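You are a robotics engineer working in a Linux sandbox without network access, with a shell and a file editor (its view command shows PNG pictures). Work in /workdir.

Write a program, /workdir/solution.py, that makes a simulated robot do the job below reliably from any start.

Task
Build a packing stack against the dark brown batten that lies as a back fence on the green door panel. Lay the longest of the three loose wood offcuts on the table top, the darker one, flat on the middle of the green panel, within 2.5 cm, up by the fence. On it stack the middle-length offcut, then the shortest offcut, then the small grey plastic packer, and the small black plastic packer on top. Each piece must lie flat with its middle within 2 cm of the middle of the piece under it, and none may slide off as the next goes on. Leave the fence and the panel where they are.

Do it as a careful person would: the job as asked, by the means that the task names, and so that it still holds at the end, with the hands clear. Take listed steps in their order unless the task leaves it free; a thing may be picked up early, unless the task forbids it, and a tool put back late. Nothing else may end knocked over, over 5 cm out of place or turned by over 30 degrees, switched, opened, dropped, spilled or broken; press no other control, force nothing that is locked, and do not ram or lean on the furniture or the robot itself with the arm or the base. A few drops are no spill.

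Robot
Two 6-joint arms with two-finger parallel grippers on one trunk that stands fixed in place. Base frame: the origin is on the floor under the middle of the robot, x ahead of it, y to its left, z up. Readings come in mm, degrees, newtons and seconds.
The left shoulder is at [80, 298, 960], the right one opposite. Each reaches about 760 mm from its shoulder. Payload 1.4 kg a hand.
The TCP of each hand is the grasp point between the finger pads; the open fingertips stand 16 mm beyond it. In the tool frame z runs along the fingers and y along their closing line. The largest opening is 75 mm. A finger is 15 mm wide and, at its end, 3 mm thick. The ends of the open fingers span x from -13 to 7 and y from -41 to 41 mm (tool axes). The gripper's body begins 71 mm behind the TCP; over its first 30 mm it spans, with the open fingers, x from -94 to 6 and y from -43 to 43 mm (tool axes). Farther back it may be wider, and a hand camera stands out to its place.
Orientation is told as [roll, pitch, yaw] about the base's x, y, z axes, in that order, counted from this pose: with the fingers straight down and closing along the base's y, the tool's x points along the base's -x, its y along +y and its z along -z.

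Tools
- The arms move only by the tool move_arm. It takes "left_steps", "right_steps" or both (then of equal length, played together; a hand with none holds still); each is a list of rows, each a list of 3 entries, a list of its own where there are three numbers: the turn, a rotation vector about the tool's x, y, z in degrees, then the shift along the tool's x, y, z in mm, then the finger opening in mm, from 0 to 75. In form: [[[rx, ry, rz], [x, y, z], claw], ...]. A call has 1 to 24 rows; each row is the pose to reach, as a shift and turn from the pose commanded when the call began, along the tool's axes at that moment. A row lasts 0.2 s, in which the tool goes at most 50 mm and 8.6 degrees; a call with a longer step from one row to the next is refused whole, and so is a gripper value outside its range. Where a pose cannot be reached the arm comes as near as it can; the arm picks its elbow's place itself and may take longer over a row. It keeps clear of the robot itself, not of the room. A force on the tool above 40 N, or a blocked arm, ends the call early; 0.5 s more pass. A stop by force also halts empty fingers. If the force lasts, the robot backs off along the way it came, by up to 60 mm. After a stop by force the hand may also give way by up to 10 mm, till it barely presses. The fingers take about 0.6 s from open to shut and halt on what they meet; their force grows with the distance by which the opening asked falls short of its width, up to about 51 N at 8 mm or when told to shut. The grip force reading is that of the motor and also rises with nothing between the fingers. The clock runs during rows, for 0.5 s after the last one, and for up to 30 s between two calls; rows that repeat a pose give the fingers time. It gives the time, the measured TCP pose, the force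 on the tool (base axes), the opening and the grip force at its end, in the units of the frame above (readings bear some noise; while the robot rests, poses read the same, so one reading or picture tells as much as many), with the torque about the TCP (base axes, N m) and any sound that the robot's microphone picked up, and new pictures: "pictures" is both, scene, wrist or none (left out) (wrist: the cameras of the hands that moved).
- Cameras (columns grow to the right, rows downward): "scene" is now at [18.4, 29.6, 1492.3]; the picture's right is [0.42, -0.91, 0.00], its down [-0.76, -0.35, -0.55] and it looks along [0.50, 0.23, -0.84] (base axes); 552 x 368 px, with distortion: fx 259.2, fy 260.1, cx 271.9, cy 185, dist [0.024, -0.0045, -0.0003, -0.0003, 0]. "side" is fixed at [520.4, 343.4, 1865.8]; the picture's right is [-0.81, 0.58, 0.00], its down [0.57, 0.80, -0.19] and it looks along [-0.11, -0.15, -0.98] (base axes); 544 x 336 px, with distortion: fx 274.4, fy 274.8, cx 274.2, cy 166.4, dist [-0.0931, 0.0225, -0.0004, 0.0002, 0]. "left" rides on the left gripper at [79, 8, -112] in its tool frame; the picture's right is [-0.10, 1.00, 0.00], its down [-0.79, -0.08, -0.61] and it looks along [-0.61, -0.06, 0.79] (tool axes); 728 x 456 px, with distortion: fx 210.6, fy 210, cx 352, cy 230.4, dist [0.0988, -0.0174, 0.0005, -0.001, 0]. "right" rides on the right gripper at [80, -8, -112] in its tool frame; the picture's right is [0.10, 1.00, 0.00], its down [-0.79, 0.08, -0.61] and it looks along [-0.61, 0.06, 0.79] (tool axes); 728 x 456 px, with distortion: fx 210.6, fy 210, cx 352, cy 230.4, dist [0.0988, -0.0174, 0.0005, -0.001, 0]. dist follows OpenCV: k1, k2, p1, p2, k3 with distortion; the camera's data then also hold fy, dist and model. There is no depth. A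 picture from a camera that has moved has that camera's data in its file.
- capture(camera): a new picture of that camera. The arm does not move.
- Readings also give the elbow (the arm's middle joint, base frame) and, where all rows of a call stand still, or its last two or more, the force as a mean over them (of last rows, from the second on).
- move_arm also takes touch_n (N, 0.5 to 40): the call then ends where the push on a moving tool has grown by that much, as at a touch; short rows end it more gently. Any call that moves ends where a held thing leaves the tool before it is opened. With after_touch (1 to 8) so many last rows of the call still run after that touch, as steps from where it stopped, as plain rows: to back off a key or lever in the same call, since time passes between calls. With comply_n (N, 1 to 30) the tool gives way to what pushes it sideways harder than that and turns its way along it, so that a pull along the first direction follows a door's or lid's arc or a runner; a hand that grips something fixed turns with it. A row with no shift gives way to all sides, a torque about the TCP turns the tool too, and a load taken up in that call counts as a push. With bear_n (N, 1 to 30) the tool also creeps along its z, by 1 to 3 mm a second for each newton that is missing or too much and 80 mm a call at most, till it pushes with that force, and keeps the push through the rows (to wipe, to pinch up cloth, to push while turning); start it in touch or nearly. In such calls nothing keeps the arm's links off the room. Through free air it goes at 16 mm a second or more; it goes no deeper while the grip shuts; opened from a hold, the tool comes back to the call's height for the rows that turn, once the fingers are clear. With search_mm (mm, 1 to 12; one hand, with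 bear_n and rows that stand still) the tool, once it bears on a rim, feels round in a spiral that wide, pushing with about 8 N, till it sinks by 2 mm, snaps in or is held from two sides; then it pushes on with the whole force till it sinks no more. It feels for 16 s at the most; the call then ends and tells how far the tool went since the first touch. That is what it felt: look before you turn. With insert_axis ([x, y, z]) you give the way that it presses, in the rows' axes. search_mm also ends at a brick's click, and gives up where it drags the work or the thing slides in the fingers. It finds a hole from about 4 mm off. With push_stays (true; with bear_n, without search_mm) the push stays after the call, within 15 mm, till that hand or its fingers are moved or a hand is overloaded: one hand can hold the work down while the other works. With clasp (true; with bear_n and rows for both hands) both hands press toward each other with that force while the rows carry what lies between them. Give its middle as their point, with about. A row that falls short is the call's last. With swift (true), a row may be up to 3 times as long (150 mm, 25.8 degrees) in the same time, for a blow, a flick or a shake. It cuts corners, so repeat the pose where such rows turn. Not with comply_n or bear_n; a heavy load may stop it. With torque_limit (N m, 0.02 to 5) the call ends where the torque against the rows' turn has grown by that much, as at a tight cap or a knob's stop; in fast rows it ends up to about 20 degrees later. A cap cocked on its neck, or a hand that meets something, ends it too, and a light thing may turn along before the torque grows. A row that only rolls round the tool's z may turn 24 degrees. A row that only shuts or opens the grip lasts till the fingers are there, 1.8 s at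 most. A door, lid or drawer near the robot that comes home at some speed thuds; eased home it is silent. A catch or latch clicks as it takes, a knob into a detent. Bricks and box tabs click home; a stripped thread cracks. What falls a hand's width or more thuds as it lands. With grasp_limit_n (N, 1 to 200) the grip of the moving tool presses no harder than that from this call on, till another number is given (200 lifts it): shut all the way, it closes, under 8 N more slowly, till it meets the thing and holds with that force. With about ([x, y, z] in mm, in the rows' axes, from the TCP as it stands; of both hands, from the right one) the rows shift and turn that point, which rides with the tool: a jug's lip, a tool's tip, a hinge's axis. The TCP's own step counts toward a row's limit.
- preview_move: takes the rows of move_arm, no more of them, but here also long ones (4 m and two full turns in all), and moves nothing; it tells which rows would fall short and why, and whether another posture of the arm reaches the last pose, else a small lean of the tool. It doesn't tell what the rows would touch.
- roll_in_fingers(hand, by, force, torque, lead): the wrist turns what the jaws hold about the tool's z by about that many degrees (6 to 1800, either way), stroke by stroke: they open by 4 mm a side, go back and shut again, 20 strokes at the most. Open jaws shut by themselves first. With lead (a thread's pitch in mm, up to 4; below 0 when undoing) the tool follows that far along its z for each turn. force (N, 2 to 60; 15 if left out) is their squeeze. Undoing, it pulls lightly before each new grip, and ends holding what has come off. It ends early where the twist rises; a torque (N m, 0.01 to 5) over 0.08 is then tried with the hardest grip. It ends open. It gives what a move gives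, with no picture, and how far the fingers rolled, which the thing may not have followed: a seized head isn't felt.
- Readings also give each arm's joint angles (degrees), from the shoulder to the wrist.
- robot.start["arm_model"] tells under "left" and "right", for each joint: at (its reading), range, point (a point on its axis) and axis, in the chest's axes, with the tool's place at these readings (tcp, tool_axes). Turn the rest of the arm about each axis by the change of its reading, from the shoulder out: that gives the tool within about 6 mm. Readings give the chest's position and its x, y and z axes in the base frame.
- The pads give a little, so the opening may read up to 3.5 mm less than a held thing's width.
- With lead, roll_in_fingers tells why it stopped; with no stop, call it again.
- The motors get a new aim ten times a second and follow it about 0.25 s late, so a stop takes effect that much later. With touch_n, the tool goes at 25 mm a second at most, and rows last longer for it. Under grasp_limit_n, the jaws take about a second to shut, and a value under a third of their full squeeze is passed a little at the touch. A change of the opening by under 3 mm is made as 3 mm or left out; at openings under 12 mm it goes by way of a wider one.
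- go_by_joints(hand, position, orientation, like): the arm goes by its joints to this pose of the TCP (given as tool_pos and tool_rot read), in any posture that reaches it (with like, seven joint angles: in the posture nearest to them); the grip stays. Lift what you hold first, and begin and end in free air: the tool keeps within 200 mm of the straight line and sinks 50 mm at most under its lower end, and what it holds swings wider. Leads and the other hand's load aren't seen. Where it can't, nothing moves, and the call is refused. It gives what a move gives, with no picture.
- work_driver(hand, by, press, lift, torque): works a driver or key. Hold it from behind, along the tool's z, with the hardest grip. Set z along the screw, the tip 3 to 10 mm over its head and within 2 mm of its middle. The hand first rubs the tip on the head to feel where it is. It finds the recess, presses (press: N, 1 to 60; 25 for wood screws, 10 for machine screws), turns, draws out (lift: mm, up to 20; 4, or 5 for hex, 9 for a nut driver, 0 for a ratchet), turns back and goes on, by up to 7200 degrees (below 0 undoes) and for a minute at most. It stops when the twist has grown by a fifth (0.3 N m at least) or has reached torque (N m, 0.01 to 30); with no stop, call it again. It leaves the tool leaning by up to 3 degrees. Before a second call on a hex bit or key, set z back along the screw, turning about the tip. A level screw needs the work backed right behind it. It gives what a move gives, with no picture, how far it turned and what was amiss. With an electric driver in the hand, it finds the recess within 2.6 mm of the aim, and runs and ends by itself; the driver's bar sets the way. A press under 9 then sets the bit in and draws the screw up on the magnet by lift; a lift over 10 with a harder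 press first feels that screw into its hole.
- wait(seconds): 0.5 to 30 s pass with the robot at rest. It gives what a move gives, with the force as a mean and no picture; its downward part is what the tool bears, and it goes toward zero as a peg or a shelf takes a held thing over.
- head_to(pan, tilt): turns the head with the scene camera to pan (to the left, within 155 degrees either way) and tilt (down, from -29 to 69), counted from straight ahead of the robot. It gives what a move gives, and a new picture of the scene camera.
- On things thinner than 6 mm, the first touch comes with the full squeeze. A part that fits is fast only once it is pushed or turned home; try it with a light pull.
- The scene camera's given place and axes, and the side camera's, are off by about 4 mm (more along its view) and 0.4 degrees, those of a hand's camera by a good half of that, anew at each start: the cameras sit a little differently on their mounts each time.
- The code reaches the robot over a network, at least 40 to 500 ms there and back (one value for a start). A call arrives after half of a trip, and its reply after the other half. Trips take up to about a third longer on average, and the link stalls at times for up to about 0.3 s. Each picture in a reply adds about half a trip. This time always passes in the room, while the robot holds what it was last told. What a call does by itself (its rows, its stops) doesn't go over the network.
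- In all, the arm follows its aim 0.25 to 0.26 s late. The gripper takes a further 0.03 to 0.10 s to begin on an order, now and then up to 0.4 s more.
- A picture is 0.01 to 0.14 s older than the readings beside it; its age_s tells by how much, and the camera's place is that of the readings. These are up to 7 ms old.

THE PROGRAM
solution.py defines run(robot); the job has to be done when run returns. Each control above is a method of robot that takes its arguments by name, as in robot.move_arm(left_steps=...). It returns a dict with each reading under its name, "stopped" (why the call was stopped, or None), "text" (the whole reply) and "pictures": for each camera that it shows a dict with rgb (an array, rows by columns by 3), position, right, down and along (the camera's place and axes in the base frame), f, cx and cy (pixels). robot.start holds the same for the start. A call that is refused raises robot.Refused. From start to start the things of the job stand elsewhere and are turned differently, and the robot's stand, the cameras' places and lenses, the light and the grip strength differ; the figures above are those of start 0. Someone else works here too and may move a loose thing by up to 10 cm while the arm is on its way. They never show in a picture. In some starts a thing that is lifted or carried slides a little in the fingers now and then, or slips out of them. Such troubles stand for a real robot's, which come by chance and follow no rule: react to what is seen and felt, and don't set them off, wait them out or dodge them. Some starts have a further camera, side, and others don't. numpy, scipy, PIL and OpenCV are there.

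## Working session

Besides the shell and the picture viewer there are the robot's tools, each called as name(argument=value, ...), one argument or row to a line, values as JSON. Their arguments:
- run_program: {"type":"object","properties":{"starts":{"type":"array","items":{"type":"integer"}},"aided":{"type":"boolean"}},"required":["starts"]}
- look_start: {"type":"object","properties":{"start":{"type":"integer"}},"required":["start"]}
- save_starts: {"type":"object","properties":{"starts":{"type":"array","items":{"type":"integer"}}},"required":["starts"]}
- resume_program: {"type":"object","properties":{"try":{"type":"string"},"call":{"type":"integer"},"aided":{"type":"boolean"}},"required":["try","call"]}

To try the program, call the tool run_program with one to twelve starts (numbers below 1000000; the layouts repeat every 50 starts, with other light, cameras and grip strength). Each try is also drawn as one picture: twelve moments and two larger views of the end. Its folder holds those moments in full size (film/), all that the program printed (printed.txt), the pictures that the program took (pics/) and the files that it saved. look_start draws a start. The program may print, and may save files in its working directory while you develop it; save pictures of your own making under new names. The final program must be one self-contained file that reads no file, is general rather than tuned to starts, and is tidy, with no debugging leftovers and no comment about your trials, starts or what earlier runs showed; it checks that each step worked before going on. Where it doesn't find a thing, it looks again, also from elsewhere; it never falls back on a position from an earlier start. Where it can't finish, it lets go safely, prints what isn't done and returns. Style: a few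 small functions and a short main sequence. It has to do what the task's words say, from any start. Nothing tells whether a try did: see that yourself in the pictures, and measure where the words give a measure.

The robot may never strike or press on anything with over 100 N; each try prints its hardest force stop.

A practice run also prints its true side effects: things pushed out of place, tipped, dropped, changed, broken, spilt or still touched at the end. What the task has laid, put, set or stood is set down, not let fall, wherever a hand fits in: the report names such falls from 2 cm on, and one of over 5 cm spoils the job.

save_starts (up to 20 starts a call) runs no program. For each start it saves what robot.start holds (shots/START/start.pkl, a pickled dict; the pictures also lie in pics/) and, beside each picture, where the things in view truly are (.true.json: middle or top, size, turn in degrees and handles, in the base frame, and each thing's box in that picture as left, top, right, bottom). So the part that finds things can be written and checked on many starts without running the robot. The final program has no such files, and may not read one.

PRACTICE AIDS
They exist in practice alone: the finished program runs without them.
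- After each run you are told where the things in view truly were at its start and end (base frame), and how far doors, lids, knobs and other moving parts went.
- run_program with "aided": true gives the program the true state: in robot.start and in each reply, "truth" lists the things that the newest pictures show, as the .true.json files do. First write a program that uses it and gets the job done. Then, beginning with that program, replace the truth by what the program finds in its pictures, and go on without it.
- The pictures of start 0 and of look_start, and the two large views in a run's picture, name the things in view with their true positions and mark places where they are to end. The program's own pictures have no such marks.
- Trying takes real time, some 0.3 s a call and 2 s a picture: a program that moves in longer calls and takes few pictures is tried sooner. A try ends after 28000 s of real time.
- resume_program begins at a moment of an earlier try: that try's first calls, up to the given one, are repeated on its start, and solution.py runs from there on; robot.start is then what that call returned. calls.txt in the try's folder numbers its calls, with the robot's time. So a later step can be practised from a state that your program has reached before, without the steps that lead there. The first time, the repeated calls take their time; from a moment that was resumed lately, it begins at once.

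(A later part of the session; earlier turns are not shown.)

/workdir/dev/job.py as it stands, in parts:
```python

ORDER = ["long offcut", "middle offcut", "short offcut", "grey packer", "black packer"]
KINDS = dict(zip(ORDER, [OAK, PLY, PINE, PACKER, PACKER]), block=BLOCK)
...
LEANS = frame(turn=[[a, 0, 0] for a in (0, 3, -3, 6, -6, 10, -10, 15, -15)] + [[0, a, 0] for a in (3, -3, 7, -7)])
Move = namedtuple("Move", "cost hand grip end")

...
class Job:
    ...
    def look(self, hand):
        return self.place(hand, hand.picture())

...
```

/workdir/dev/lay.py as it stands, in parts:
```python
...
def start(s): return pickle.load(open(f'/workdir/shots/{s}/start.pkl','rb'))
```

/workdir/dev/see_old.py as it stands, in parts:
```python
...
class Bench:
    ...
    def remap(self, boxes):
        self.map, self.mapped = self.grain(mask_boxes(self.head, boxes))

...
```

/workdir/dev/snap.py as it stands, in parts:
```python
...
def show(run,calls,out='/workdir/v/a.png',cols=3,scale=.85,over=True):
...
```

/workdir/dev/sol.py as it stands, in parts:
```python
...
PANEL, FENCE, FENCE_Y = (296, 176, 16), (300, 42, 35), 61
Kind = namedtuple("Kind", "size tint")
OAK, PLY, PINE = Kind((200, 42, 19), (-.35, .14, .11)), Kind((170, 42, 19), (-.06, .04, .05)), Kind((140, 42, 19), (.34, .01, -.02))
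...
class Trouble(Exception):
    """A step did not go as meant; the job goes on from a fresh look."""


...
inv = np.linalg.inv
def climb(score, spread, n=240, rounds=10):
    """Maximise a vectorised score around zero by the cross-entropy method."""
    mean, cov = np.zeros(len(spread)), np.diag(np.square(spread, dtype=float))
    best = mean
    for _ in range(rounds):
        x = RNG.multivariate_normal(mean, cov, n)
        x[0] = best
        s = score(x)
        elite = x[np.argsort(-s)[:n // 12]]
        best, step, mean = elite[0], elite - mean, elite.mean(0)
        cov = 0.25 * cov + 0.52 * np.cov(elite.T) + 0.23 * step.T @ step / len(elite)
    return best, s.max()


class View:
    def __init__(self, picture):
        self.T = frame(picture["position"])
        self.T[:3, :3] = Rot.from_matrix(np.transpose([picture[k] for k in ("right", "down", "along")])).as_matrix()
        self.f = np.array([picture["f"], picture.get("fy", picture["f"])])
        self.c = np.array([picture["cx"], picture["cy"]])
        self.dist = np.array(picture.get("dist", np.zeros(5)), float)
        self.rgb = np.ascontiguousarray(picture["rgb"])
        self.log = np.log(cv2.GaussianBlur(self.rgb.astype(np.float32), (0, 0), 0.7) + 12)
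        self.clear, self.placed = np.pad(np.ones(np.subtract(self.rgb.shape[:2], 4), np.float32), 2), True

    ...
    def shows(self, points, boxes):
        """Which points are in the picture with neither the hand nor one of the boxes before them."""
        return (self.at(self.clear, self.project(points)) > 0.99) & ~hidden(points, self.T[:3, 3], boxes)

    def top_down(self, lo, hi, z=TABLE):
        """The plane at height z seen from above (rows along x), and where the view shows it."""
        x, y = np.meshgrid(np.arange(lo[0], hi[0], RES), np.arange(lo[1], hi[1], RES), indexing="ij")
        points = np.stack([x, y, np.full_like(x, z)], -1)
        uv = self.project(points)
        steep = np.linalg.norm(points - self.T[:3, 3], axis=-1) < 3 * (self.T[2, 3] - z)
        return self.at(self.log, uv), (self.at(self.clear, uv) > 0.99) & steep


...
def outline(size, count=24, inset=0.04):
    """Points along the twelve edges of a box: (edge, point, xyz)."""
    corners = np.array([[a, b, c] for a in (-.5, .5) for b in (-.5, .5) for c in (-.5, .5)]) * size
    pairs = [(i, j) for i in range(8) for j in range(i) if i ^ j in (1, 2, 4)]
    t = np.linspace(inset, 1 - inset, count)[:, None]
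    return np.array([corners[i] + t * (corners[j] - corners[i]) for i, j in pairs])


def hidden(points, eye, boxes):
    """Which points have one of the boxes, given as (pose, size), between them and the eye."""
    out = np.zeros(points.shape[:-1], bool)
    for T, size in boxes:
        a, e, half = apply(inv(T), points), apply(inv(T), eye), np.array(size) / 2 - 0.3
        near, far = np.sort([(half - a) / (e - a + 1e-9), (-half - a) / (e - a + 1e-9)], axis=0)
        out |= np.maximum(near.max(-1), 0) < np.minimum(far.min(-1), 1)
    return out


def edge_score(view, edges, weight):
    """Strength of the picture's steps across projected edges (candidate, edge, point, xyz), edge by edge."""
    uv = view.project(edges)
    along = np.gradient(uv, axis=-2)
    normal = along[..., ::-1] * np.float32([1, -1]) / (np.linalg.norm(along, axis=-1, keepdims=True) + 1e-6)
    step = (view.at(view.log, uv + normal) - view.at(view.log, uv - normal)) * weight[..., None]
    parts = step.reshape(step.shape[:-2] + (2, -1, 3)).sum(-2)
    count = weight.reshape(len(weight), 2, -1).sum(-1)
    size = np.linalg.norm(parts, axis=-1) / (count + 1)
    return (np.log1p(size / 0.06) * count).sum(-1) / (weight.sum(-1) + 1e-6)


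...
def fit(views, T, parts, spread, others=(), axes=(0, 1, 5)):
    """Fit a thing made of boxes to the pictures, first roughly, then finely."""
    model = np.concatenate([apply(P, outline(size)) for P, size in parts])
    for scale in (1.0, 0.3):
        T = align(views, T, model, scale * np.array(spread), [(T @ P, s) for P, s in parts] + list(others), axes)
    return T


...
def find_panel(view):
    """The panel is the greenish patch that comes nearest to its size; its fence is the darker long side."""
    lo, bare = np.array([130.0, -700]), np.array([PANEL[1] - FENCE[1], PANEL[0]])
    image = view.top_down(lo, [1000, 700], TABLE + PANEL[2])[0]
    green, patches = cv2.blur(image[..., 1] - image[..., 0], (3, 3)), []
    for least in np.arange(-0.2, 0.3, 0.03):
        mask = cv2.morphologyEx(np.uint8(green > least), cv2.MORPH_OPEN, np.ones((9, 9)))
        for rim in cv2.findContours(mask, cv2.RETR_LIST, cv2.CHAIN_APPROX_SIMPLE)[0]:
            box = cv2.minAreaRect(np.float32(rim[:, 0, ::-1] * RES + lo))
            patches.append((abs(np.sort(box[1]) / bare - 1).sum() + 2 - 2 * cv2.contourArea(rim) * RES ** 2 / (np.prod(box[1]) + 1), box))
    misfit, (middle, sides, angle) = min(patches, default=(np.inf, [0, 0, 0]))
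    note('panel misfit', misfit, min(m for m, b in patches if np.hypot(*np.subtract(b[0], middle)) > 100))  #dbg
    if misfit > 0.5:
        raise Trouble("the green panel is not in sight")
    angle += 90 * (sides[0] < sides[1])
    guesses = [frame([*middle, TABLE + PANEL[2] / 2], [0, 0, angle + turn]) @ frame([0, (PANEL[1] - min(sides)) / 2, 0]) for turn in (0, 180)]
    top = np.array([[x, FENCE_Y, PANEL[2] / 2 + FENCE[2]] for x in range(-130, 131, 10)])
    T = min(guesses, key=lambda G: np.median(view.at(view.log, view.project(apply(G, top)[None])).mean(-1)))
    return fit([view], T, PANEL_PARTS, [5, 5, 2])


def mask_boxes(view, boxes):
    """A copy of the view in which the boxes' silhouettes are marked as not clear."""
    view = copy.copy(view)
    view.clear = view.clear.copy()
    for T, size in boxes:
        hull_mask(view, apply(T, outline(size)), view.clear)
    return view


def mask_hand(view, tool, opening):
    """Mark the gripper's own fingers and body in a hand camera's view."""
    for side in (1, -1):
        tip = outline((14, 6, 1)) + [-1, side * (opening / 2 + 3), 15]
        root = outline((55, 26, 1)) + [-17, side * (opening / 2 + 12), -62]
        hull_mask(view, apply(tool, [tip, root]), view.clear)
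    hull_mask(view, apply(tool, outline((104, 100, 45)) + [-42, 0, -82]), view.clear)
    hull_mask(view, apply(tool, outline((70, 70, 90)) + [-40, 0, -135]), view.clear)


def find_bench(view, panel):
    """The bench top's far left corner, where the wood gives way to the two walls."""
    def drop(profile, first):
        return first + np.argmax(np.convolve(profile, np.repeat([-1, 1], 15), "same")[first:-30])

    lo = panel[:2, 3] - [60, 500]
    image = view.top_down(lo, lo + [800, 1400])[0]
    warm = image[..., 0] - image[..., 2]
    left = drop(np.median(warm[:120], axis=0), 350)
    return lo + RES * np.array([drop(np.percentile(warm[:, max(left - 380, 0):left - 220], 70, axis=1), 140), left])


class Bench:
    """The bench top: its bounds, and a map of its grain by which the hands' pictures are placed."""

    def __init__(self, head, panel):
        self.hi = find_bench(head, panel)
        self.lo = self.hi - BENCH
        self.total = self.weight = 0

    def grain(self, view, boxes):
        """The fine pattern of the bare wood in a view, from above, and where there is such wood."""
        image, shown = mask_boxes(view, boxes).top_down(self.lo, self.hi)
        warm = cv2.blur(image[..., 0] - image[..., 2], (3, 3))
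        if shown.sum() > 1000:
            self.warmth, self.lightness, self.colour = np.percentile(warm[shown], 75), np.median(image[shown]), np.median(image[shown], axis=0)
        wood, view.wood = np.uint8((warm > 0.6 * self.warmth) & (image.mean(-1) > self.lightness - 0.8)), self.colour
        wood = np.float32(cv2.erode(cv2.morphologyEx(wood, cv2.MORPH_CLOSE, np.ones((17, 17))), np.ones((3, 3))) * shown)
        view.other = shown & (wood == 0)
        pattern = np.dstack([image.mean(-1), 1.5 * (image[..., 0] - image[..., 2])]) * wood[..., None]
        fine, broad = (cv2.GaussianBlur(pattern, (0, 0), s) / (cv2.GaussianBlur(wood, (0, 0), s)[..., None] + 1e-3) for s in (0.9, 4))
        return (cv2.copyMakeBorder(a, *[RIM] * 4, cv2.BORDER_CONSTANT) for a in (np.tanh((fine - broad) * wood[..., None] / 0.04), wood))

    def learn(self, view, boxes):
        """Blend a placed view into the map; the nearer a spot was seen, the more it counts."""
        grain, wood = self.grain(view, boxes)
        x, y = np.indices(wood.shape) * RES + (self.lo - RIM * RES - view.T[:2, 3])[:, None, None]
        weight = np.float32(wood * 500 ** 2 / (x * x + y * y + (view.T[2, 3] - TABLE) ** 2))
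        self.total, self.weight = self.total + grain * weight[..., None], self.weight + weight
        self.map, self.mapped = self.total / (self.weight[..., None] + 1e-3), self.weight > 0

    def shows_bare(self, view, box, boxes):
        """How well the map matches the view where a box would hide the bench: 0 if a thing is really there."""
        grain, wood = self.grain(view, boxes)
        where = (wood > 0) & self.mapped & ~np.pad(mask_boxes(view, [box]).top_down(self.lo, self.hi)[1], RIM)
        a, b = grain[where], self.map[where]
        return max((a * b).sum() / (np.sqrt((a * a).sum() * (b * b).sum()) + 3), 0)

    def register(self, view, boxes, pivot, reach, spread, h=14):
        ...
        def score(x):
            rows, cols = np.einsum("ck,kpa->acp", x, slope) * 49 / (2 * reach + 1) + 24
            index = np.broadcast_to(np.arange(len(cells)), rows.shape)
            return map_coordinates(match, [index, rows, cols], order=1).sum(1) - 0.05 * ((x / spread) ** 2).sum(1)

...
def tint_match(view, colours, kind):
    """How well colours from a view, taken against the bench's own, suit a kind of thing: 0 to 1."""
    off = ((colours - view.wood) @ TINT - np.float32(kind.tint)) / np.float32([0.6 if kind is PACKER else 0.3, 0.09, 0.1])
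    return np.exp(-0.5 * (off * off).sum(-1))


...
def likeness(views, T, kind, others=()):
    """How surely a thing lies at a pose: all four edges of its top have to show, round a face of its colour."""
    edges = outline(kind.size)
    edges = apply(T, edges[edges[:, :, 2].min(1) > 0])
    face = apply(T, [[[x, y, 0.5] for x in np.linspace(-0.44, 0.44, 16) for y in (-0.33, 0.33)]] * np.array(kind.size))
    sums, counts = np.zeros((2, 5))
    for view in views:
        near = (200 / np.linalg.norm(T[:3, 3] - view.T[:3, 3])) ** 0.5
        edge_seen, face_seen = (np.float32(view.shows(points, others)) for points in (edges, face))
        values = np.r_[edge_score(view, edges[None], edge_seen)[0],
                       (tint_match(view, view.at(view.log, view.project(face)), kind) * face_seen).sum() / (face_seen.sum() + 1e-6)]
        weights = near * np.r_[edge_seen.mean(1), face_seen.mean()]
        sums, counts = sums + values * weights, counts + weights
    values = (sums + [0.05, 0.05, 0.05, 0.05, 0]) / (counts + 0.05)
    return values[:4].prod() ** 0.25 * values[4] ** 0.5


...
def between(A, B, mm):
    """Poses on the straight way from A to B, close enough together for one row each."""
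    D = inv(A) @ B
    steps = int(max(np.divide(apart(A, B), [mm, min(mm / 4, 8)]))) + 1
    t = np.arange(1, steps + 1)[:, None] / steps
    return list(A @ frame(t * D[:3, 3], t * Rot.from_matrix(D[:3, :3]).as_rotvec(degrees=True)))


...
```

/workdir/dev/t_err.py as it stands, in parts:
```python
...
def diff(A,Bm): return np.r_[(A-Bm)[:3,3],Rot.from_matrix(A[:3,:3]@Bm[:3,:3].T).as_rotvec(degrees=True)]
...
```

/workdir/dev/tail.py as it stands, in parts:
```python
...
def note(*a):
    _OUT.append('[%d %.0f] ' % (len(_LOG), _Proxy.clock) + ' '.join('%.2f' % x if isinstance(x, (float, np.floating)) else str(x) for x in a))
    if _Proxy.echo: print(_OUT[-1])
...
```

```bash
cd /workdir/dev; cat ed.py; mkdir -p bak_023; cp see.py move.py job.py tail.py bak_023/; cat see.py move.py job.py | grep -v '#dbg' | awk '{l=length($0)} l>120{a++} l>130{b++} l>140{c++} END{print NR,a,b,c}'; python -c "import pyflakes" ; python -c "import black"; for f in see.py move.py job.py; do grep -v '#dbg' $f | awk -v f=$f 'length($0)>130{print f": "$0}'; done | cut -c1-200
```

```text
"""Editing helpers: failures are reported, the rest is still applied."""
class F:
    def __init__(s,p): s.p=p; s.t=open(p).read()
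    def __enter__(s): return s
    def __exit__(s,*a): open(s.p,'w').write(s.t)
    def sub(s,a,b):
        if s.t.count(a)!=1: print('SUB FAILED',s.p,s.t.count(a),a[:70]); return
        s.t=s.t.replace(a,b)
    def block(s,start,end,new):
        try: i=s.t.index(start); j=s.t.index(end,i+1) if end else len(s.t)
        except ValueError: print('BLOCK FAILED',s.p,start,end); open('failed_block.txt','a').write(new); return
        s.t=s.t[:i]+new+s.t[j:]
1117 62 38 18
see.py: OAK, PLY, PINE = Kind((200, 42, 19), (-.35, .14, .11)), Kind((170, 42, 19), (-.06, .04, .05)), Kind((140, 42, 19), (.34, .01, -.02))
see.py: FINGER_EDGES = [((-6.5, 37.5, 11.5), (-25.5, 37.5, -10.5)), ((3.5, 43.3, 11.5), (3.5, 45.7, -4.5)), ((3.5, 46.5, -7.5), (3.5, 56, -31.5))]
see.py:         return cv2.remap(image, flat, None, cv2.INTER_LINEAR, borderMode=cv2.BORDER_REPLICATE).reshape(uv.shape[:-1] + image.shape[2:])
see.py:             patches.append((abs(np.sort(box[1]) / bare - 1).sum() + 2 - 2 * cv2.contourArea(rim) * RES ** 2 / (np.prod(box[1]) + 1), box))
see.py:     guesses = [frame([*middle, TABLE + PANEL[2] / 2], [0, 0, angle + turn]) @ frame([0, (PANEL[1] - min(sides)) / 2, 0]) for turn in (0, 180)]
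see.py:             self.warmth, self.lightness, self.colour = np.percentile(warm[shown], 75), np.median(image[shown]), np.median(image[shown], axis=0)
see.py:         fine, broad = (cv2.GaussianBlur(pattern, (0, 0), s) / (cv2.GaussianBlur(wood, (0, 0), s)[..., None] + 1e-3) for s in (0.9, 4))
see.py:         return (cv2.copyMakeBorder(a, *[RIM] * 4, cv2.BORDER_CONSTANT) for a in (np.tanh((fine - broad) * wood[..., None] / 0.04), wood))
see.py:         match = [cv2.matchTemplate(self.map[i - g:i + g, j - g:j + g], grain[i - h:i + h, j - h:j + h], cv2.TM_CCOEFF_NORMED) for i, j in cells]
see.py:     tint = sum(tint_match(view, image, kind) * shown for view, (image, shown) in zip(views, maps)) / (sum(m[1] for m in maps) + 1e-3)
see.py:         M = cv2.getRotationMatrix2D((shape[1] / 2, shape[0] / 2), 90 - yaw, 1) + [[0, 0, (side - shape[1]) / 2], [0, 0, (side - shape[0]) / 2]]
see.py:             image, shown = cv2.warpAffine(image, M, (side, side)), cv2.erode(cv2.warpAffine(np.float32(shown), M, (side, side)), np.ones((3, 3)))
see.py:         score = (np.roll(along, width // 2, 0) * np.roll(along, -width // 2, 0) * np.roll(across, length // 2, 1) * np.roll(across, -length // 2, 1)) ** 0.25
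see.py:                        (tint_match(view, view.at(view.log, view.project(face)), kind) * face_seen).sum() / (face_seen.sum() + 1e-6)]
see.py:     yaw, score = (a[pad:-pad, pad:-pad].copy() for a in scan([mask_boxes(v, others) for v in views], kind, level, lo - RES * pad, hi + RES * pad))
move.py:     bend = np.arccos(((out ** 2 + up ** 2 - UPPER ** 2 - FORE ** 2) / (2 * UPPER * FORE)).clip(-1, np.cos(np.radians(least_bend))))
move.py:     arm = frame(SHOULDER[side]) @ turn(2, azimuth) @ frame([20, 0, 0]) @ turn(1, shoulder) @ frame([0, 0, UPPER]) @ turn(1, bend) @ frame([0, 0, FORE])
move.py:         self.reading = frame(reply[self.side + "_tool_pos"], Rot.from_euler("xyz", reply[self.side + "_tool_rot"], degrees=True).as_rotvec(degrees=True)) @ turn(1, 180)
move.py:             steps = [[Rot.from_matrix(D[:3, :3]).as_rotvec(degrees=True).tolist(), D[:3, 3].tolist(), float(self.opening)] for D in steps]
move.py:             if max(distance, 1.5 * angle) < tolerance or apart(self.command, self.reading)[0] > 35 or self.bears and self.pose[2, 3] > target[2, 3]:
job.py:     fingers = [(x, side * (opening / 2 + y), z) for side in (1, -1) for z, back, thick in FINGER for x in (back, 5) for y in (0, thick)]
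job.py:     return turn(2, pointing) @ frame(tip) @ turn(1, 180 - tilt) @ turn(2, flip) @ frame([1, 0, -15]), np.where(hook & ((askew > 40) | on_edge(kind)), np.inf, costs)
job.py:         return [(self.panel @ P, size) for P, size in PANEL_PARTS] + [(T, KINDS[n].size) for n, T in self.pieces.items() if n != without]
job.py:         """The likeness, form and pose of the best match. A piece that was seen before may have fallen onto something, or onto its edge."""
job.py:                 found += [(score * (self.trust(views[0], T, KINDS[form]) if fell else 1), form, T) for T, score in self.matches(views, form, level)]
job.py:         lo, hi = (self.bench.lo, self.bench.hi - [110, 0]) if level == TABLE else (np.maximum(middle - 200, self.bench.lo + 30), middle + 200)
job.py:         z, dx, dy = linprog([1, 0, 0], -np.c_[np.ones(len(points)), points[:, :2]], -ground, bounds=[(0, None), (-1, 1), (-1, 1)]).x
job.py:         return flat @ frame([0, 0, z], np.degrees(np.arctan([dy, -dx, 0])) * (ground.max() > z + 1)) @ frame([0, 0, kind.size[2] / 2])
job.py:         """Bring a piece's pose up to date from a view. It has to show with the least likeness, within the limit of where it was."""
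job.py:         for top, corners in sorted(((c[:, 2].max(), c) for c in (apply(T, outline(size, 2, 0)).reshape(-1, 3) for T, size in self.boxes(without))),
job.py:             cv2.fillConvexPoly(heights, cv2.convexHull(np.rint((corners[:, 1::-1] - GRID_LO[::-1]) / RES).astype(np.int32)), float(top))
job.py:             if self.pieces[other][2, 3] > self.pieces[name][2, 3] + 5 and (abs(points - [0, 0, half[2]]) < [*half[:2] - 4, 7]).all(1).any():
job.py:         self.wide, self.narrow = [(width + 28, 0), (width + 17, 0.8), (width + 9, 3)], [(width + 16, 0), (width + 9, 0.2), (width + 4, 1)]
job.py:         places = np.random.default_rng(self.doubt).uniform([*bench.lo + 30, z, 0], [min(bench.lo[0] + 450, 680), bench.hi[1], z, 360], (4000, 4))
job.py:         self.onward = {hand: np.minimum(direct[hand], (there[hand] + self.rest[:, None]).min(0, initial=np.inf) + self.prices) for hand in self.hands}
job.py:             costs = self.taking(hand, now[None], self.grips, LEANS[:7])[0][0] + self.onward[hand] + RNG.uniform(0, self.doubt, len(self.grips))
job.py:         rest = np.min([(self.taking(hand, ends, self.grips, LEANS[:3])[0] + self.onward[hand]).min(1) for hand in self.hands], axis=0)
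job.py:             costs = self.pressing(hand, ends, presses)[0].reshape(free.shape + (-1,)) + prices[:, None] + RNG.uniform(0, self.doubt, len(presses))Traceback (most recent call last):
  File "<string>", line 1, in <module>
    import pyflakes
ModuleNotFoundError: No module named 'pyflakes'
Traceback (most recent call last):
  File "<string>", line 1, in <module>
    import black
ModuleNotFoundError: No module named 'black'
```

```bash
cd /workdir/dev; cat > see.py <<'E'
"""Stack three wood offcuts and two plastic packers on the green panel, up by its fence.

The head and hand cameras survey the bench: every thing is found by fitting a box to its edges and colour. The arms'
readings are some millimetres and degrees off, so each hand picture is matched to a map of the bench's grain, which
tells where the hand truly is. A piece goes to the stack at once, by way of a free spot, or after being slid into
reach. After a slip, a miss or a piece that has moved, the bench is surveyed anew and the job goes on from there.

Lengths are in mm and angles in degrees; poses are 4 x 4 matrices in the base frame, or arrays of them.
"""
import copy
from collections import Counter, namedtuple

import cv2
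import numpy as np
from numpy.linalg import inv, norm
from scipy.ndimage import map_coordinates, maximum_filter1d, uniform_filter1d
from scipy.optimize import linprog
from scipy.spatial.transform import Rotation as Rot

Kind = namedtuple("Kind", "size tint")  # tint: lightness, redness and greenness against the bench's wood
Move = namedtuple("Move", "cost hand grip end")  # end: where a slide ends, or None to pick the piece up

TABLE, BENCH = 800.0, (650, 1250)  # the bench top's height and size
PANEL, FENCE, FENCE_Y = (296, 176, 16), (300, 42, 35), 61  # two sizes, and the fence's place across the panel
PACKER = Kind((74, 36, 10), (-.35, -.14, -.21))
KINDS = {
    "long offcut": Kind((200, 42, 19), (-.35, .14, .11)),
    "middle offcut": Kind((170, 42, 19), (-.06, .04, .05)),
    "short offcut": Kind((140, 42, 19), (.34, .01, -.02)),
    "grey packer": PACKER,
    "black packer": PACKER,
    "block": Kind((102, 68, 30), (.22, .05, .11)),  # a sanding block, which is only to be kept clear of
}
ORDER = list(KINDS)[:5]
ON_EDGE = {name: name + " on edge" for name in ORDER[:3]}
KINDS |= {ON_EDGE[name]: Kind(tuple(KINDS[name].size[k] for k in (0, 2, 1)), KINDS[name].tint) for name in ON_EDGE}
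SURE = dict.fromkeys(KINDS, 0.75) | {"block": 0.55}  # the likeness from which a thing counts as found
RNG = np.random.default_rng(0)


class Trouble(Exception):
    """A step did not go as meant; the job goes on from a fresh look."""


# ---- Geometry ----

def frame(shift=(0, 0, 0), turn=(0, 0, 0)):
    """A pose from a shift and a rotation vector; both may be arrays of them."""
    shift, turn = np.broadcast_arrays(np.asarray(shift, float), np.asarray(turn, float))
    T = np.zeros(shift.shape[:-1] + (4, 4))
    T[..., :3, :3] = Rot.from_rotvec(turn.reshape(-1, 3), degrees=True).as_matrix().reshape(shift.shape + (3,))
    T[..., :3, 3], T[..., 3, 3] = shift, 1
    return T


def turn(axis, angle):
    return frame(turn=np.multiply.outer(angle, np.eye(3)[axis]))


def raised(T, height):
    return frame(np.multiply.outer(height, [0, 0, 1])) @ T


def apply(T, points):
    shift = T[..., None, :3, 3] if T.ndim > 2 else T[:3, 3]
    return np.asarray(points, float) @ np.swapaxes(T[..., :3, :3], -1, -2) + shift


def heading(T):
    return np.degrees(np.arctan2(T[1, 0], T[0, 0]))


def rotation_vector(T):
    return Rot.from_matrix(T[:3, :3]).as_rotvec(degrees=True)


def apart(A, B):
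    """Distance and angle between two poses."""
    D = inv(A) @ B
    return norm(D[:3, 3]), norm(rotation_vector(D))


def between(A, B, mm):
    """Poses on the straight way from A to B, close enough together for one row each."""
    D = inv(A) @ B
    steps = int(max(np.divide(apart(A, B), [mm, min(mm / 4, 8)]))) + 1
    t = np.arange(1, steps + 1)[:, None] / steps
    return list(A @ frame(t * D[:3, 3], t * rotation_vector(D)))


def outline(size, count=24, inset=0.04):
    """Points along the twelve edges of a box: (edge, point, xyz)."""
    corners = np.array([[a, b, c] for a in (-.5, .5) for b in (-.5, .5) for c in (-.5, .5)]) * size
    pairs = [(i, j) for i in range(8) for j in range(i) if i ^ j in (1, 2, 4)]
    t = np.linspace(inset, 1 - inset, count)[:, None]
    return np.array([corners[i] + t * (corners[j] - corners[i]) for i, j in pairs])


def hidden(points, eye, boxes):
    """Which points have one of the boxes, given as (pose, size), between them and the eye."""
    out = np.zeros(points.shape[:-1], bool)
    for T, size in boxes:
        a, e, half = apply(inv(T), points), apply(inv(T), eye), np.array(size) / 2 - 0.3
        near, far = np.sort([(half - a) / (e - a + 1e-9), (-half - a) / (e - a + 1e-9)], axis=0)
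        out |= np.maximum(near.max(-1), 0) < np.minimum(far.min(-1), 1)
    return out


def climb(score, spread, n=240, rounds=10):
    """Maximise a vectorised score around zero by the cross-entropy method."""
    mean, cov = np.zeros(len(spread)), np.diag(np.square(spread, dtype=float))
    best = mean
    for _ in range(rounds):
        x = RNG.multivariate_normal(mean, cov, n)
        x[0] = best
        s = score(x)
        elite = x[np.argsort(-s)[:n // 12]]
        best, step, mean = elite[0], elite - mean, elite.mean(0)
        cov = 0.25 * cov + 0.52 * np.cov(elite.T) + 0.23 * step.T @ step / len(elite)
    return best, s.max()


# ---- Seeing ----

RES, RIM = 2.0, 30  # mm per cell of the maps, and the cells that pad the map of the grain
TINT = np.float32([[1 / 3, 1, 0], [1 / 3, -1, 1], [1 / 3, 0, -1]])  # from log RGB to a tint
PANEL_PARTS = [(frame(), PANEL), (frame([0, FENCE_Y, (PANEL[2] + FENCE[2]) / 2]), FENCE)]


class View:
    """A picture with its camera's pose T. Colours are kept as logarithms, so that steps do not depend on the light."""

    def __init__(self, picture):
        self.T = frame(picture["position"])
        self.T[:3, :3] = Rot.from_matrix(np.transpose([picture[k] for k in ("right", "down", "along")])).as_matrix()
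        self.f = np.array([picture["f"], picture.get("fy", picture["f"])])
        self.c = np.array([picture["cx"], picture["cy"]])
        self.dist = np.array(picture.get("dist", np.zeros(5)), float)
        self.rgb = np.ascontiguousarray(picture["rgb"])
        self.log = np.log(cv2.GaussianBlur(self.rgb.astype(np.float32), (0, 0), 0.7) + 12)
        self.clear = np.pad(np.ones(np.subtract(self.rgb.shape[:2], 4), np.float32), 2)
        self.placed = True  # whether T can be trusted
        self.wood = self.other = None  # the bench's colour, and where other things hide the bench

    def project(self, points):
        q = (points - self.T[:3, 3]) @ self.T[:3, :3]
        x, y = (q[..., k] / np.maximum(q[..., 2], 1e-3) for k in (0, 1))
        r = np.minimum(x * x + y * y, 3.5)
        k1, k2, p1, p2, k3 = self.dist
        g = 1 + r * (k1 + r * (k2 + r * k3))
        uv = np.stack([x * g + 2 * p1 * x * y + p2 * (r + 2 * x * x),
                       y * g + p1 * (r + 2 * y * y) + 2 * p2 * x * y], -1)
        return np.where(r[..., None] < 3.5, uv * self.f + self.c, -99).astype(np.float32)

    def colours(self, points):
        return sample(self.log, self.project(points))

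    def shows(self, points, boxes):
        """Which points are in the picture with neither the hand nor one of the boxes before them."""
        return (sample(self.clear, self.project(points)) > 0.99) & ~hidden(points, self.T[:3, 3], boxes)

    def top_down(self, lo, hi, z=TABLE):
        """The plane at height z seen from above (rows along x), and where the view shows it."""
        x, y = np.meshgrid(np.arange(lo[0], hi[0], RES), np.arange(lo[1], hi[1], RES), indexing="ij")
        points = np.stack([x, y, np.full_like(x, z)], -1)
        uv = self.project(points)
        steep = norm(points - self.T[:3, 3], axis=-1) < 3 * (self.T[2, 3] - z)
        return sample(self.log, uv), (sample(self.clear, uv) > 0.99) & steep

    def mask(self, points):
        """Mark the silhouette of some points as not clear."""
        uv = self.project(points).reshape(-1, 2)
        uv = uv[uv[:, 0] != -99]
        if len(uv) > 2:
            hull = cv2.convexHull(np.rint(uv).astype(np.int32))
            cv2.fillConvexPoly(self.clear, hull, 0)
            cv2.polylines(self.clear, [hull], True, 0, 6)


def sample(image, uv):
    """An image's values at an array of pixel places."""
    values = cv2.remap(image, uv.reshape(-1, uv.shape[-2], 2), None, cv2.INTER_LINEAR, borderMode=cv2.BORDER_REPLICATE)
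    return values.reshape(uv.shape[:-1] + image.shape[2:])


def mask_boxes(view, boxes):
    """A copy of the view in which the boxes' silhouettes are marked as not clear."""
    view = copy.copy(view)
    view.clear = view.clear.copy()
    for T, size in boxes:
        view.mask(apply(T, outline(size)))
    return view


def mask_hand(view, tool, opening):
    """Mark the gripper's own fingers and body in a hand camera's view."""
    for side in (1, -1):
        tip = outline((14, 6, 1)) + [-1, side * (opening / 2 + 3), 15]
        root = outline((55, 26, 1)) + [-17, side * (opening / 2 + 12), -62]
        view.mask(apply(tool, [tip, root]))
    view.mask(apply(tool, outline((104, 100, 45)) + [-42, 0, -82]))
    view.mask(apply(tool, outline((70, 70, 90)) + [-40, 0, -135]))


def edge_score(view, edges, weight):
    """Strength of the picture's steps across projected edges (candidate, edge, point, xyz), edge by edge."""
    uv = view.project(edges)
    along = np.gradient(uv, axis=-2)
    normal = along[..., ::-1] * np.float32([1, -1]) / (norm(along, axis=-1, keepdims=True) + 1e-6)
    step = (sample(view.log, uv + normal) - sample(view.log, uv - normal)) * weight[..., None]
    parts = step.reshape(step.shape[:-2] + (2, -1, 3)).sum(-2)
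    count = weight.reshape(len(weight), 2, -1).sum(-1)
    size = norm(parts, axis=-1) / (count + 1)
    return (np.log1p(size / 0.06) * count).sum(-1) / (weight.sum(-1) + 1e-6)


def align(views, T, model, spread, solids=(), axes=(0, 1, 5)):
    """Move a set of edges along the given axes of its frame (0-2 shift, 3-5 turn) till they lie on the pictures'."""
    terms, points = [], apply(T, model)
    for view in views:
        seen = view.shows(points, solids)
        length = (norm(np.diff(view.project(points), axis=1), axis=-1) * (seen[:, 1:] & seen[:, :-1])).sum(1)
        keep = (seen.sum(1) > 5) & (length > 4)
        if keep.any():
            terms.append((view, model[keep], np.float32(seen[keep]), np.sqrt(length[keep])))
    if not terms:
        return T

    def poses(x):
        step = np.zeros((len(x), 6))
        step[:, axes] = x
        return T @ frame(step[:, :3], step[:, 3:])

    def score(x):
        P = poses(x)
        total = sum(edge_score(view, apply(P, edges.reshape(-1, 3)).reshape((len(x),) + edges.shape), seen) @ weight
                    for view, edges, seen, weight in terms)
        return total / sum(term[3].sum() for term in terms) - 0.002 * ((x / spread) ** 2).sum(1)

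    return poses(climb(score, spread)[0][None])[0]


def fit(views, T, parts, spread, others=(), axes=(0, 1, 5)):
    """Fit a thing made of boxes to the pictures, first roughly, then finely."""
    model = np.concatenate([apply(P, outline(size)) for P, size in parts])
    for scale in (1.0, 0.3):
        T = align(views, T, model, scale * np.array(spread), [(T @ P, s) for P, s in parts] + list(others), axes)
    return T


def find_panel(view):
    """The panel is the greenish patch that comes nearest to its size; its fence is the darker long side."""
    lo, bare = np.array([130.0, -700]), np.array([PANEL[1] - FENCE[1], PANEL[0]])
    image = view.top_down(lo, [1000, 700], TABLE + PANEL[2])[0]
    green, patches = cv2.blur(image[..., 1] - image[..., 0], (3, 3)), []
    for least in np.arange(-0.2, 0.3, 0.03):
        mask = cv2.morphologyEx(np.uint8(green > least), cv2.MORPH_OPEN, np.ones((9, 9)))
        for rim in cv2.findContours(mask, cv2.RETR_LIST, cv2.CHAIN_APPROX_SIMPLE)[0]:
            box = cv2.minAreaRect(np.float32(rim[:, 0, ::-1] * RES + lo))
            filled = cv2.contourArea(rim) * RES ** 2 / (np.prod(box[1]) + 1)
            patches.append((abs(np.sort(box[1]) / bare - 1).sum() + 2 - 2 * filled, box))
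    misfit, (middle, sides, angle) = min(patches, default=(np.inf, [0, 0, 0]))
    if misfit > 0.5:
        raise Trouble("the green panel is not in sight")
    angle += 90 * (sides[0] < sides[1])
    toward_fence = frame([0, (PANEL[1] - min(sides)) / 2, 0])
    guesses = [frame([*middle, TABLE + PANEL[2] / 2], [0, 0, angle + flip]) @ toward_fence for flip in (0, 180)]
    top = np.array([[x, FENCE_Y, PANEL[2] / 2 + FENCE[2]] for x in range(-130, 131, 10)])
    T = min(guesses, key=lambda G: np.median(view.colours(apply(G, top)[None]).mean(-1)))
    return fit([view], T, PANEL_PARTS, [5, 5, 2])


def find_bench(view, panel):
    """The bench top's far left corner, where the wood gives way to the two walls."""
    def drop(profile, first):
        return first + np.argmax(np.convolve(profile, np.repeat([-1, 1], 15), "same")[first:-30])

    lo = panel[:2, 3] - [60, 500]
    image = view.top_down(lo, lo + [800, 1400])[0]
    warm = image[..., 0] - image[..., 2]
    left = drop(np.median(warm[:120], axis=0), 350)
    return lo + RES * np.array([drop(np.percentile(warm[:, max(left - 380, 0):left - 220], 70, axis=1), 140), left])


class Bench:
    """The bench top: its bounds, and a map of its grain by which the hands' pictures are placed."""

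    def __init__(self, head, panel):
        self.hi = find_bench(head, panel)
        self.lo = self.hi - BENCH
        self.warmth = self.lightness = self.colour = self.map = self.mapped = None
        self.total = self.weight = 0

    def grain(self, view, boxes):
        """The fine pattern of the bare wood in a view, from above, and where there is such wood."""
        image, shown = mask_boxes(view, boxes).top_down(self.lo, self.hi)
        warm = cv2.blur(image[..., 0] - image[..., 2], (3, 3))
        if shown.sum() > 1000:
            self.warmth = np.percentile(warm[shown], 75)
            self.lightness, self.colour = np.median(image[shown]), np.median(image[shown], axis=0)
        wood = np.uint8((warm > 0.6 * self.warmth) & (image.mean(-1) > self.lightness - 0.8))
        wood = cv2.erode(cv2.morphologyEx(wood, cv2.MORPH_CLOSE, np.ones((17, 17))), np.ones((3, 3)))
        wood = np.float32(wood * shown)
        view.wood, view.other = self.colour, shown & (wood == 0)
        pattern = np.dstack([image.mean(-1), 1.5 * (image[..., 0] - image[..., 2])]) * wood[..., None]
        fine, broad = (cv2.GaussianBlur(pattern, (0, 0), s) / (cv2.GaussianBlur(wood, (0, 0), s)[..., None] + 1e-3)
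                       for s in (0.9, 4))
        grain = np.tanh((fine - broad) * wood[..., None] / 0.04)
        return (cv2.copyMakeBorder(a, RIM, RIM, RIM, RIM, cv2.BORDER_CONSTANT) for a in (grain, wood))

    def learn(self, view, boxes):
        """Blend a placed view into the map; the nearer a spot was seen, the more it counts."""
        grain, wood = self.grain(view, boxes)
        x, y = np.indices(wood.shape) * RES + (self.lo - RIM * RES - view.T[:2, 3])[:, None, None]
        weight = np.float32(wood * 500 ** 2 / (x * x + y * y + (view.T[2, 3] - TABLE) ** 2))
        self.total, self.weight = self.total + grain * weight[..., None], self.weight + weight
        self.map, self.mapped = self.total / (self.weight[..., None] + 1e-3), self.weight > 0

    def shows_bare(self, view, box, boxes):
        """How well the map matches the view where a box would hide the bench: 0 if a thing is really there."""
        grain, wood = self.grain(view, boxes)
        where = (wood > 0) & self.mapped & ~np.pad(mask_boxes(view, [box]).top_down(self.lo, self.hi)[1], RIM)
        a, b = grain[where], self.map[where]
        return max((a * b).sum() / (np.sqrt((a * a).sum() * (b * b).sum()) + 3), 0)

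    def register(self, view, boxes, pivot, reach, spread):
        """Correct a view's pose so that patches of its grain, sought within a reach, match the map. Gives the match."""
        grain, wood = self.grain(view, boxes)
        h, g = 14, 14 + reach
        cells = g + h * np.argwhere(cv2.blur(wood * self.mapped, (2 * h, 2 * h))[g:-g:h, g:-g:h] > 0.45)
        if len(cells) < 12:
            return 0.0
        pairs = [(self.map[i - g:i + g, j - g:j + g], grain[i - h:i + h, j - h:j + h]) for i, j in cells]
        match = [cv2.matchTemplate(area, patch, cv2.TM_CCOEFF_NORMED) for area, patch in pairs]
        match = np.array([cv2.resize(m, (49, 49), interpolation=cv2.INTER_CUBIC) for m in match]).clip(0) ** 2
        points = np.c_[self.lo + RES * (cells - RIM - 0.5), np.full(len(cells), TABLE)]

        def change(x):
            return frame(pivot) @ frame(x[:3], x[3:]) @ frame(-pivot)

        def drift(x):
            eye, ends = apply(change(x), view.T[:3, 3]), apply(change(x), points)
            return (eye + (ends - eye) * (TABLE - eye[2]) / (ends - eye)[:, 2:] - points)[:, :2] / RES

        slope = np.array([drift(0.1 * e) * 10 for e in np.eye(6)])

        def score(x):
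            rows, cols = np.einsum("ck,kpa->acp", x, slope) * 49 / (2 * reach + 1) + 24
            index = np.broadcast_to(np.arange(len(cells)), rows.shape)
            return map_coordinates(match, [index, rows, cols], order=1).sum(1) - 0.05 * ((x / spread) ** 2).sum(1)

        best, top = climb(score, spread, 60 * reach + 120, 12)
        view.T = change(best) @ view.T
        return top / len(cells)


def tint_match(view, colours, kind):
    """How well colours from a view, taken against the bench's own, suit a kind of thing: 0 to 1."""
    spread = np.float32([0.6 if kind is PACKER else 0.3, 0.09, 0.1])
    off = ((colours - view.wood) @ TINT - np.float32(kind.tint)) / spread
    return np.exp(-0.5 * (off * off).sum(-1))


def rim_score(maps, length, width):
    """For each cell of some top-down images, how plainly the four sides of a rectangle around it show."""
    sums, counts = np.zeros((2, 2) + maps[0][1].shape, np.float32)
    for image, shown in maps:
        shown = cv2.erode(shown, np.ones((3, 3)))
        for k, (dx, dy, window) in enumerate([(0, 1, (length // 3 | 1, 1)), (1, 0, (1, width - 3))]):
            step = cv2.blur(cv2.Sobel(image, -1, dx, dy, ksize=1) * shown[..., None], window)
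            sums[k] += np.log1p(np.sqrt((step * step) @ np.ones(3, np.float32)) / 0.06)
            counts[k] += cv2.blur(shown, window)
    along, across = (sums + 0.1) / (counts + 0.3)
    along = cv2.dilate(along, np.ones((2, 1)))
    along = (along + np.roll(along, length // 3, 1) + np.roll(along, -(length // 3), 1)) / 3
    sides = np.roll(along, width // 2, 0) * np.roll(along, -width // 2, 0)
    return (sides * np.roll(across, length // 2, 1) * np.roll(across, -length // 2, 1)) ** 0.25


def scan(views, kind, level, lo, hi):
    """Score every place and yaw of a thing's top face by its edges and colour; gives each place's best of both."""
    maps = [view.top_down(lo, hi, level + kind.size[2]) for view in views]
    rows, cols = maps[0][1].shape
    side = int(np.hypot(rows, cols))
    length, width = (2 * int(round(s / RES / 2)) for s in kind.size[:2])
    tint = sum(tint_match(view, image, kind) * shown for view, (image, shown) in zip(views, maps))
    tint = tint / (sum(shown for _, shown in maps) + 1e-3)
    yaws, scores = np.arange(0, 180, 5), []
    for yaw in yaws:
        M = cv2.getRotationMatrix2D((cols / 2, rows / 2), 90 - yaw, 1)
        M[:, 2] += (side - cols) / 2, (side - rows) / 2
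        score = rim_score([[cv2.warpAffine(np.float32(a), M, (side, side)) for a in m] for m in maps], length, width)
        score *= cv2.blur(cv2.warpAffine(np.float32(tint), M, (side, side)), (length - 3, width - 3))
        scores.append(cv2.warpAffine(score, M, (cols, rows), flags=cv2.WARP_INVERSE_MAP | cv2.INTER_LINEAR))
    return yaws[np.argmax(scores, 0)], np.max(scores, 0)


def candidates(views, kind, level, lo, hi, others):
    """The three likeliest rough poses of a thing lying on the given level between lo and hi."""
    pad = int(kind.size[0] / 2 / RES) + 5
    scanned = scan([mask_boxes(view, others) for view in views], kind, level, lo - RES * pad, hi + RES * pad)
    yaw, score = (a[pad:-pad, pad:-pad].copy() for a in scanned)
    for _ in range(3):
        i, j = np.unravel_index(score.argmax(), score.shape)
        yield frame([*(lo + RES * np.array([i, j])), level + kind.size[2] / 2], [0, 0, yaw[i, j]])
        cv2.circle(score, (int(j), int(i)), 9, 0, -1)


def likeness(views, T, kind, others):
    """How surely a thing lies at a pose: all four edges of its top have to show, round a face of its colour."""
    edges = outline(kind.size)
    edges = apply(T, edges[edges[:, :, 2].min(1) > 0])
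    face = apply(T, [[[x, y, 0.5] for x in np.linspace(-0.44, 0.44, 16) for y in (-0.33, 0.33)]] * np.array(kind.size))
    sums, counts = np.zeros((2, 5))
    for view in views:
        edge_seen, face_seen = (np.float32(view.shows(points, others)) for points in (edges, face))
        tint = (tint_match(view, view.colours(face), kind) * face_seen).sum() / (face_seen.sum() + 1e-6)
        weights = (200 / norm(T[:3, 3] - view.T[:3, 3])) ** 0.5 * np.r_[edge_seen.mean(1), face_seen.mean()]
        sums, counts = sums + np.r_[edge_score(view, edges[None], edge_seen)[0], tint] * weights, counts + weights
    values = (sums + [0.05, 0.05, 0.05, 0.05, 0]) / (counts + 0.05)
    return values[:4].prod() ** 0.25 * values[4] ** 0.5


def fit_piece(views, T, kind, others, spread=(3, 2, 2), axes=(0, 1, 5)):
    """A piece's fitted pose, and its likeness there."""
    T = fit(views, T, [(frame(), kind.size)], spread, others, axes)
    return T, likeness(views, T, kind, others)
E
cat > move.py <<'E'


# ---- The arms ----

SHOULDER = {"left": np.array([60.0, 300, 960]), "right": np.array([60.0, -300, 960])}
UPPER, FORE, WRIST, HAND, OFFSET, KINK = 264.0, 252.3, 74.0, 166.3, 44.0, 13.7  # the links; the forearm's kink
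LOWER_STOPS, UPPER_STOPS = np.array([[-140, -85, 14, -85, -86, -117], [140, 115, 155, 87, 86, 117]])
FRICTION = np.array([0.12, 0.7, 0.35, 0.15, 0.15, 0.15])  # by how much each joint has to be led before it moves
FINGER_EDGES = [((-6.5, 37.5, 11.5), (-25.5, 37.5, -10.5)),  # edges of an open finger that its camera sees
                ((3.5, 43.3, 11.5), (3.5, 45.7, -4.5)),
                ((3.5, 46.5, -7.5), (3.5, 56, -31.5))]


def joints(side, T, least_bend=0):
    """Azimuth, shoulder, elbow bend, wrist pitch, swing and roll for tool poses; out of reach the bend is the least."""
    c = T[..., :3, 3] - OFFSET * T[..., :3, 0] - HAND * T[..., :3, 2] - SHOULDER[side]
    azimuth = np.arctan2(c[..., 1], c[..., 0])
    local = turn(2, -np.degrees(azimuth)) @ T
    lean, swing = np.arctan2(local[..., 0, 2], -local[..., 2, 2]), np.arcsin(local[..., 1, 2].clip(-1, 1))
    out, up = np.hypot(c[..., 0], c[..., 1]) - 20 - WRIST * np.sin(lean), c[..., 2] + WRIST * np.cos(lean)
    stretch = (out ** 2 + up ** 2 - UPPER ** 2 - FORE ** 2) / (2 * UPPER * FORE)
    bend = np.arccos(stretch.clip(-1, np.cos(np.radians(least_bend))))
    shoulder = np.arctan2(out, up) - np.arctan2(FORE * np.sin(bend), UPPER + FORE * np.cos(bend))
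    pitch = np.pi - lean - shoulder - bend - np.radians(KINK)
    local = turn(1, np.degrees(lean)) @ local
    roll = np.arctan2(local[..., 0, 1], -local[..., 0, 0])
    return np.degrees(np.stack([azimuth, shoulder, bend, pitch, swing, roll], -1))


def tool_at(side, q):
    """Tool poses for joint angles."""
    azimuth, shoulder, bend, pitch, swing, roll = np.moveaxis(np.asarray(q, float), -1, 0)
    T = frame(SHOULDER[side]) @ turn(2, azimuth) @ frame([20, 0, 0]) @ turn(1, shoulder) @ frame([0, 0, UPPER])
    T = T @ turn(1, bend) @ frame([0, 0, FORE]) @ turn(1, pitch + KINK) @ frame([0, 0, WRIST])
    return T @ turn(0, -swing) @ turn(2, roll) @ frame([OFFSET, 0, HAND])


def within_stops(side, T):
    return tool_at(side, joints(side, T, LOWER_STOPS[2]).clip(LOWER_STOPS, UPPER_STOPS))


def within_reach(side, T):
    """Tool poses, leaned outward about their TCP where the arm falls short of them otherwise."""
    for _ in range(30):
        q = joints(side, T)
        short = (q[..., 2] < LOWER_STOPS[2] + 6) | (q[..., 3] > UPPER_STOPS[3] - 2)
        if not short.any():
            break
        pivot = frame(T[..., :3, 3]) @ turn(2, q[..., 0])
        T = pivot @ turn(1, -1.0 * short) @ inv(pivot) @ T
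    return within_stops(side, T)


class Hand:
    """One arm. It trails its command, and its reading is off its true pose by a bend of the wrist and a shift."""

    def __init__(self, robot, side):
        self.robot, self.side, self.opening = robot, side, 75
        self.outward = np.sign(SHOULDER[side][1])
        self.bend, self.shift = np.zeros((2, 3))
        self.read(robot.start)
        self.command = self.reading
        self.given_eye = self.eye = inv(self.reading) @ View(robot.start["pictures"][side]).T  # the camera on the tool

    def read(self, reply):
        angles = Rot.from_euler("xyz", reply[self.side + "_tool_rot"], degrees=True)
        self.reading = frame(reply[self.side + "_tool_pos"], angles.as_rotvec(degrees=True)) @ turn(1, 180)
        self.width = reply[self.side + "_gripper_width"]

    def from_wrist(self, T):
        return turn(2, joints(self.side, T)[..., 5]) @ frame([OFFSET, 0, HAND])

    def corrected(self, T, sign):
        """The true pose for a reading (sign 1), or the reading to expect at a true pose (sign -1)."""
        tool = self.from_wrist(T)
        return frame(sign * self.shift) @ T @ inv(tool) @ frame(turn=sign * self.bend) @ tool

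    @property
    def pose(self):
        return self.corrected(self.reading, 1)

    @pose.setter
    def pose(self, true):
        tool = self.from_wrist(self.reading)
        self.bend = rotation_vector(tool @ inv(self.reading) @ true @ inv(tool))
        self.shift = self.shift + (true - self.pose)[:3, 3]

    @property
    def reach(self):
        return norm(self.reading[:2, 3] - SHOULDER[self.side][:2])

    @property
    def bears(self):
        """Whether the tool stays farther above its command than friction explains."""
        return (self.reading - self.command)[2, 3] > 6 + self.reach / 55

    def send(self, commands, mm=25):
        """Run through commanded poses, as far as they can be reached, at so many mm a row."""
        way = [self.command]
        for T in commands:
            way += between(way[-1], within_stops(self.side, T), mm)
        for first in range(1, len(way), 24):
            part = np.array(way[first:first + 24])
            rows = [[rotation_vector(D).tolist(), D[:3, 3].tolist(), float(self.opening)]
                    for D in inv(self.command) @ part]
            reply = self.robot.move_arm(**{self.side + "_steps": rows})
            self.read(reply)
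            self.command = part[-1]
            if reply["stopped"] or "out of reach" in reply["text"]:
                self.command = self.reading
                raise Trouble(f"the {self.side} arm: {reply['stopped'] or 'out of reach'}")

    def nudge(self, goal, mm):
        """Go straight to a reading nearby. Each joint is led by what it trails, or by its friction if it turns back."""
        now, goal = joints(self.side, np.array([self.reading, goal]))
        lead, way = joints(self.side, self.command) - now, goal - now
        lead += (FRICTION - np.sign(way) * lead).clip(0) * (way / 0.4).clip(-1, 1)
        self.send(tool_at(self.side, [now + lead, goal + lead]), mm)

    def settle(self, target, tolerance=2.0, tries=5, mm=12):
        """Nudge the tool till it is at the target or rests on something."""
        for _ in range(tries):
            goal = within_reach(self.side, target @ inv(self.pose) @ self.reading)
            distance, angle = apart(self.reading, goal)
            note('settle', (self.pose - target)[:3, 3], angle, 'lead', (self.command - self.reading)[:3, 3])  #dbg
            blocked = apart(self.command, self.reading)[0] > 35 or self.bears and self.pose[2, 3] > target[2, 3]
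            if blocked or max(distance, 1.5 * angle) < tolerance:
                break
            self.nudge(goal, mm)

    def relax(self):
        """Stop pushing on anything."""
        self.send([self.reading])

    def rise(self, height):
        self.nudge(within_reach(self.side, raised(self.reading, height)), 10)

    def set_opening(self, opening):
        self.opening = opening
        self.send([self.command] * 3)

    def picture(self):
        view = View(self.robot.capture(camera=self.side)["pictures"][self.side])
        self.reading = view.T @ inv(self.given_eye)
        view.T = self.pose @ self.eye
        mask_hand(view, self.pose, self.width)
        return view

    def calibrate(self, views):
        """Find where the camera truly sits on the hand from its views of the open fingers."""
        edges = np.array([np.linspace(a, b, 24) * [1, side, 1] for side in (1, -1) for a, b in FINGER_EDGES])
        views = [copy.copy(view) for view in views]
        for view in views:
            view.T, view.clear = self.eye, np.ones_like(view.clear)
        self.eye = inv(align(views, frame(), edges, [2.2, 2.0, 2.2], axes=(0, 1, 2))) @ self.eye
        note('mount', (self.eye - self.given_eye)[:3, 3])  #dbg
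E
awk 'length($0)>120 && !/#dbg/{print FILENAME": "length($0)": "$0}' see.py move.py
```

```text
(no output)
```

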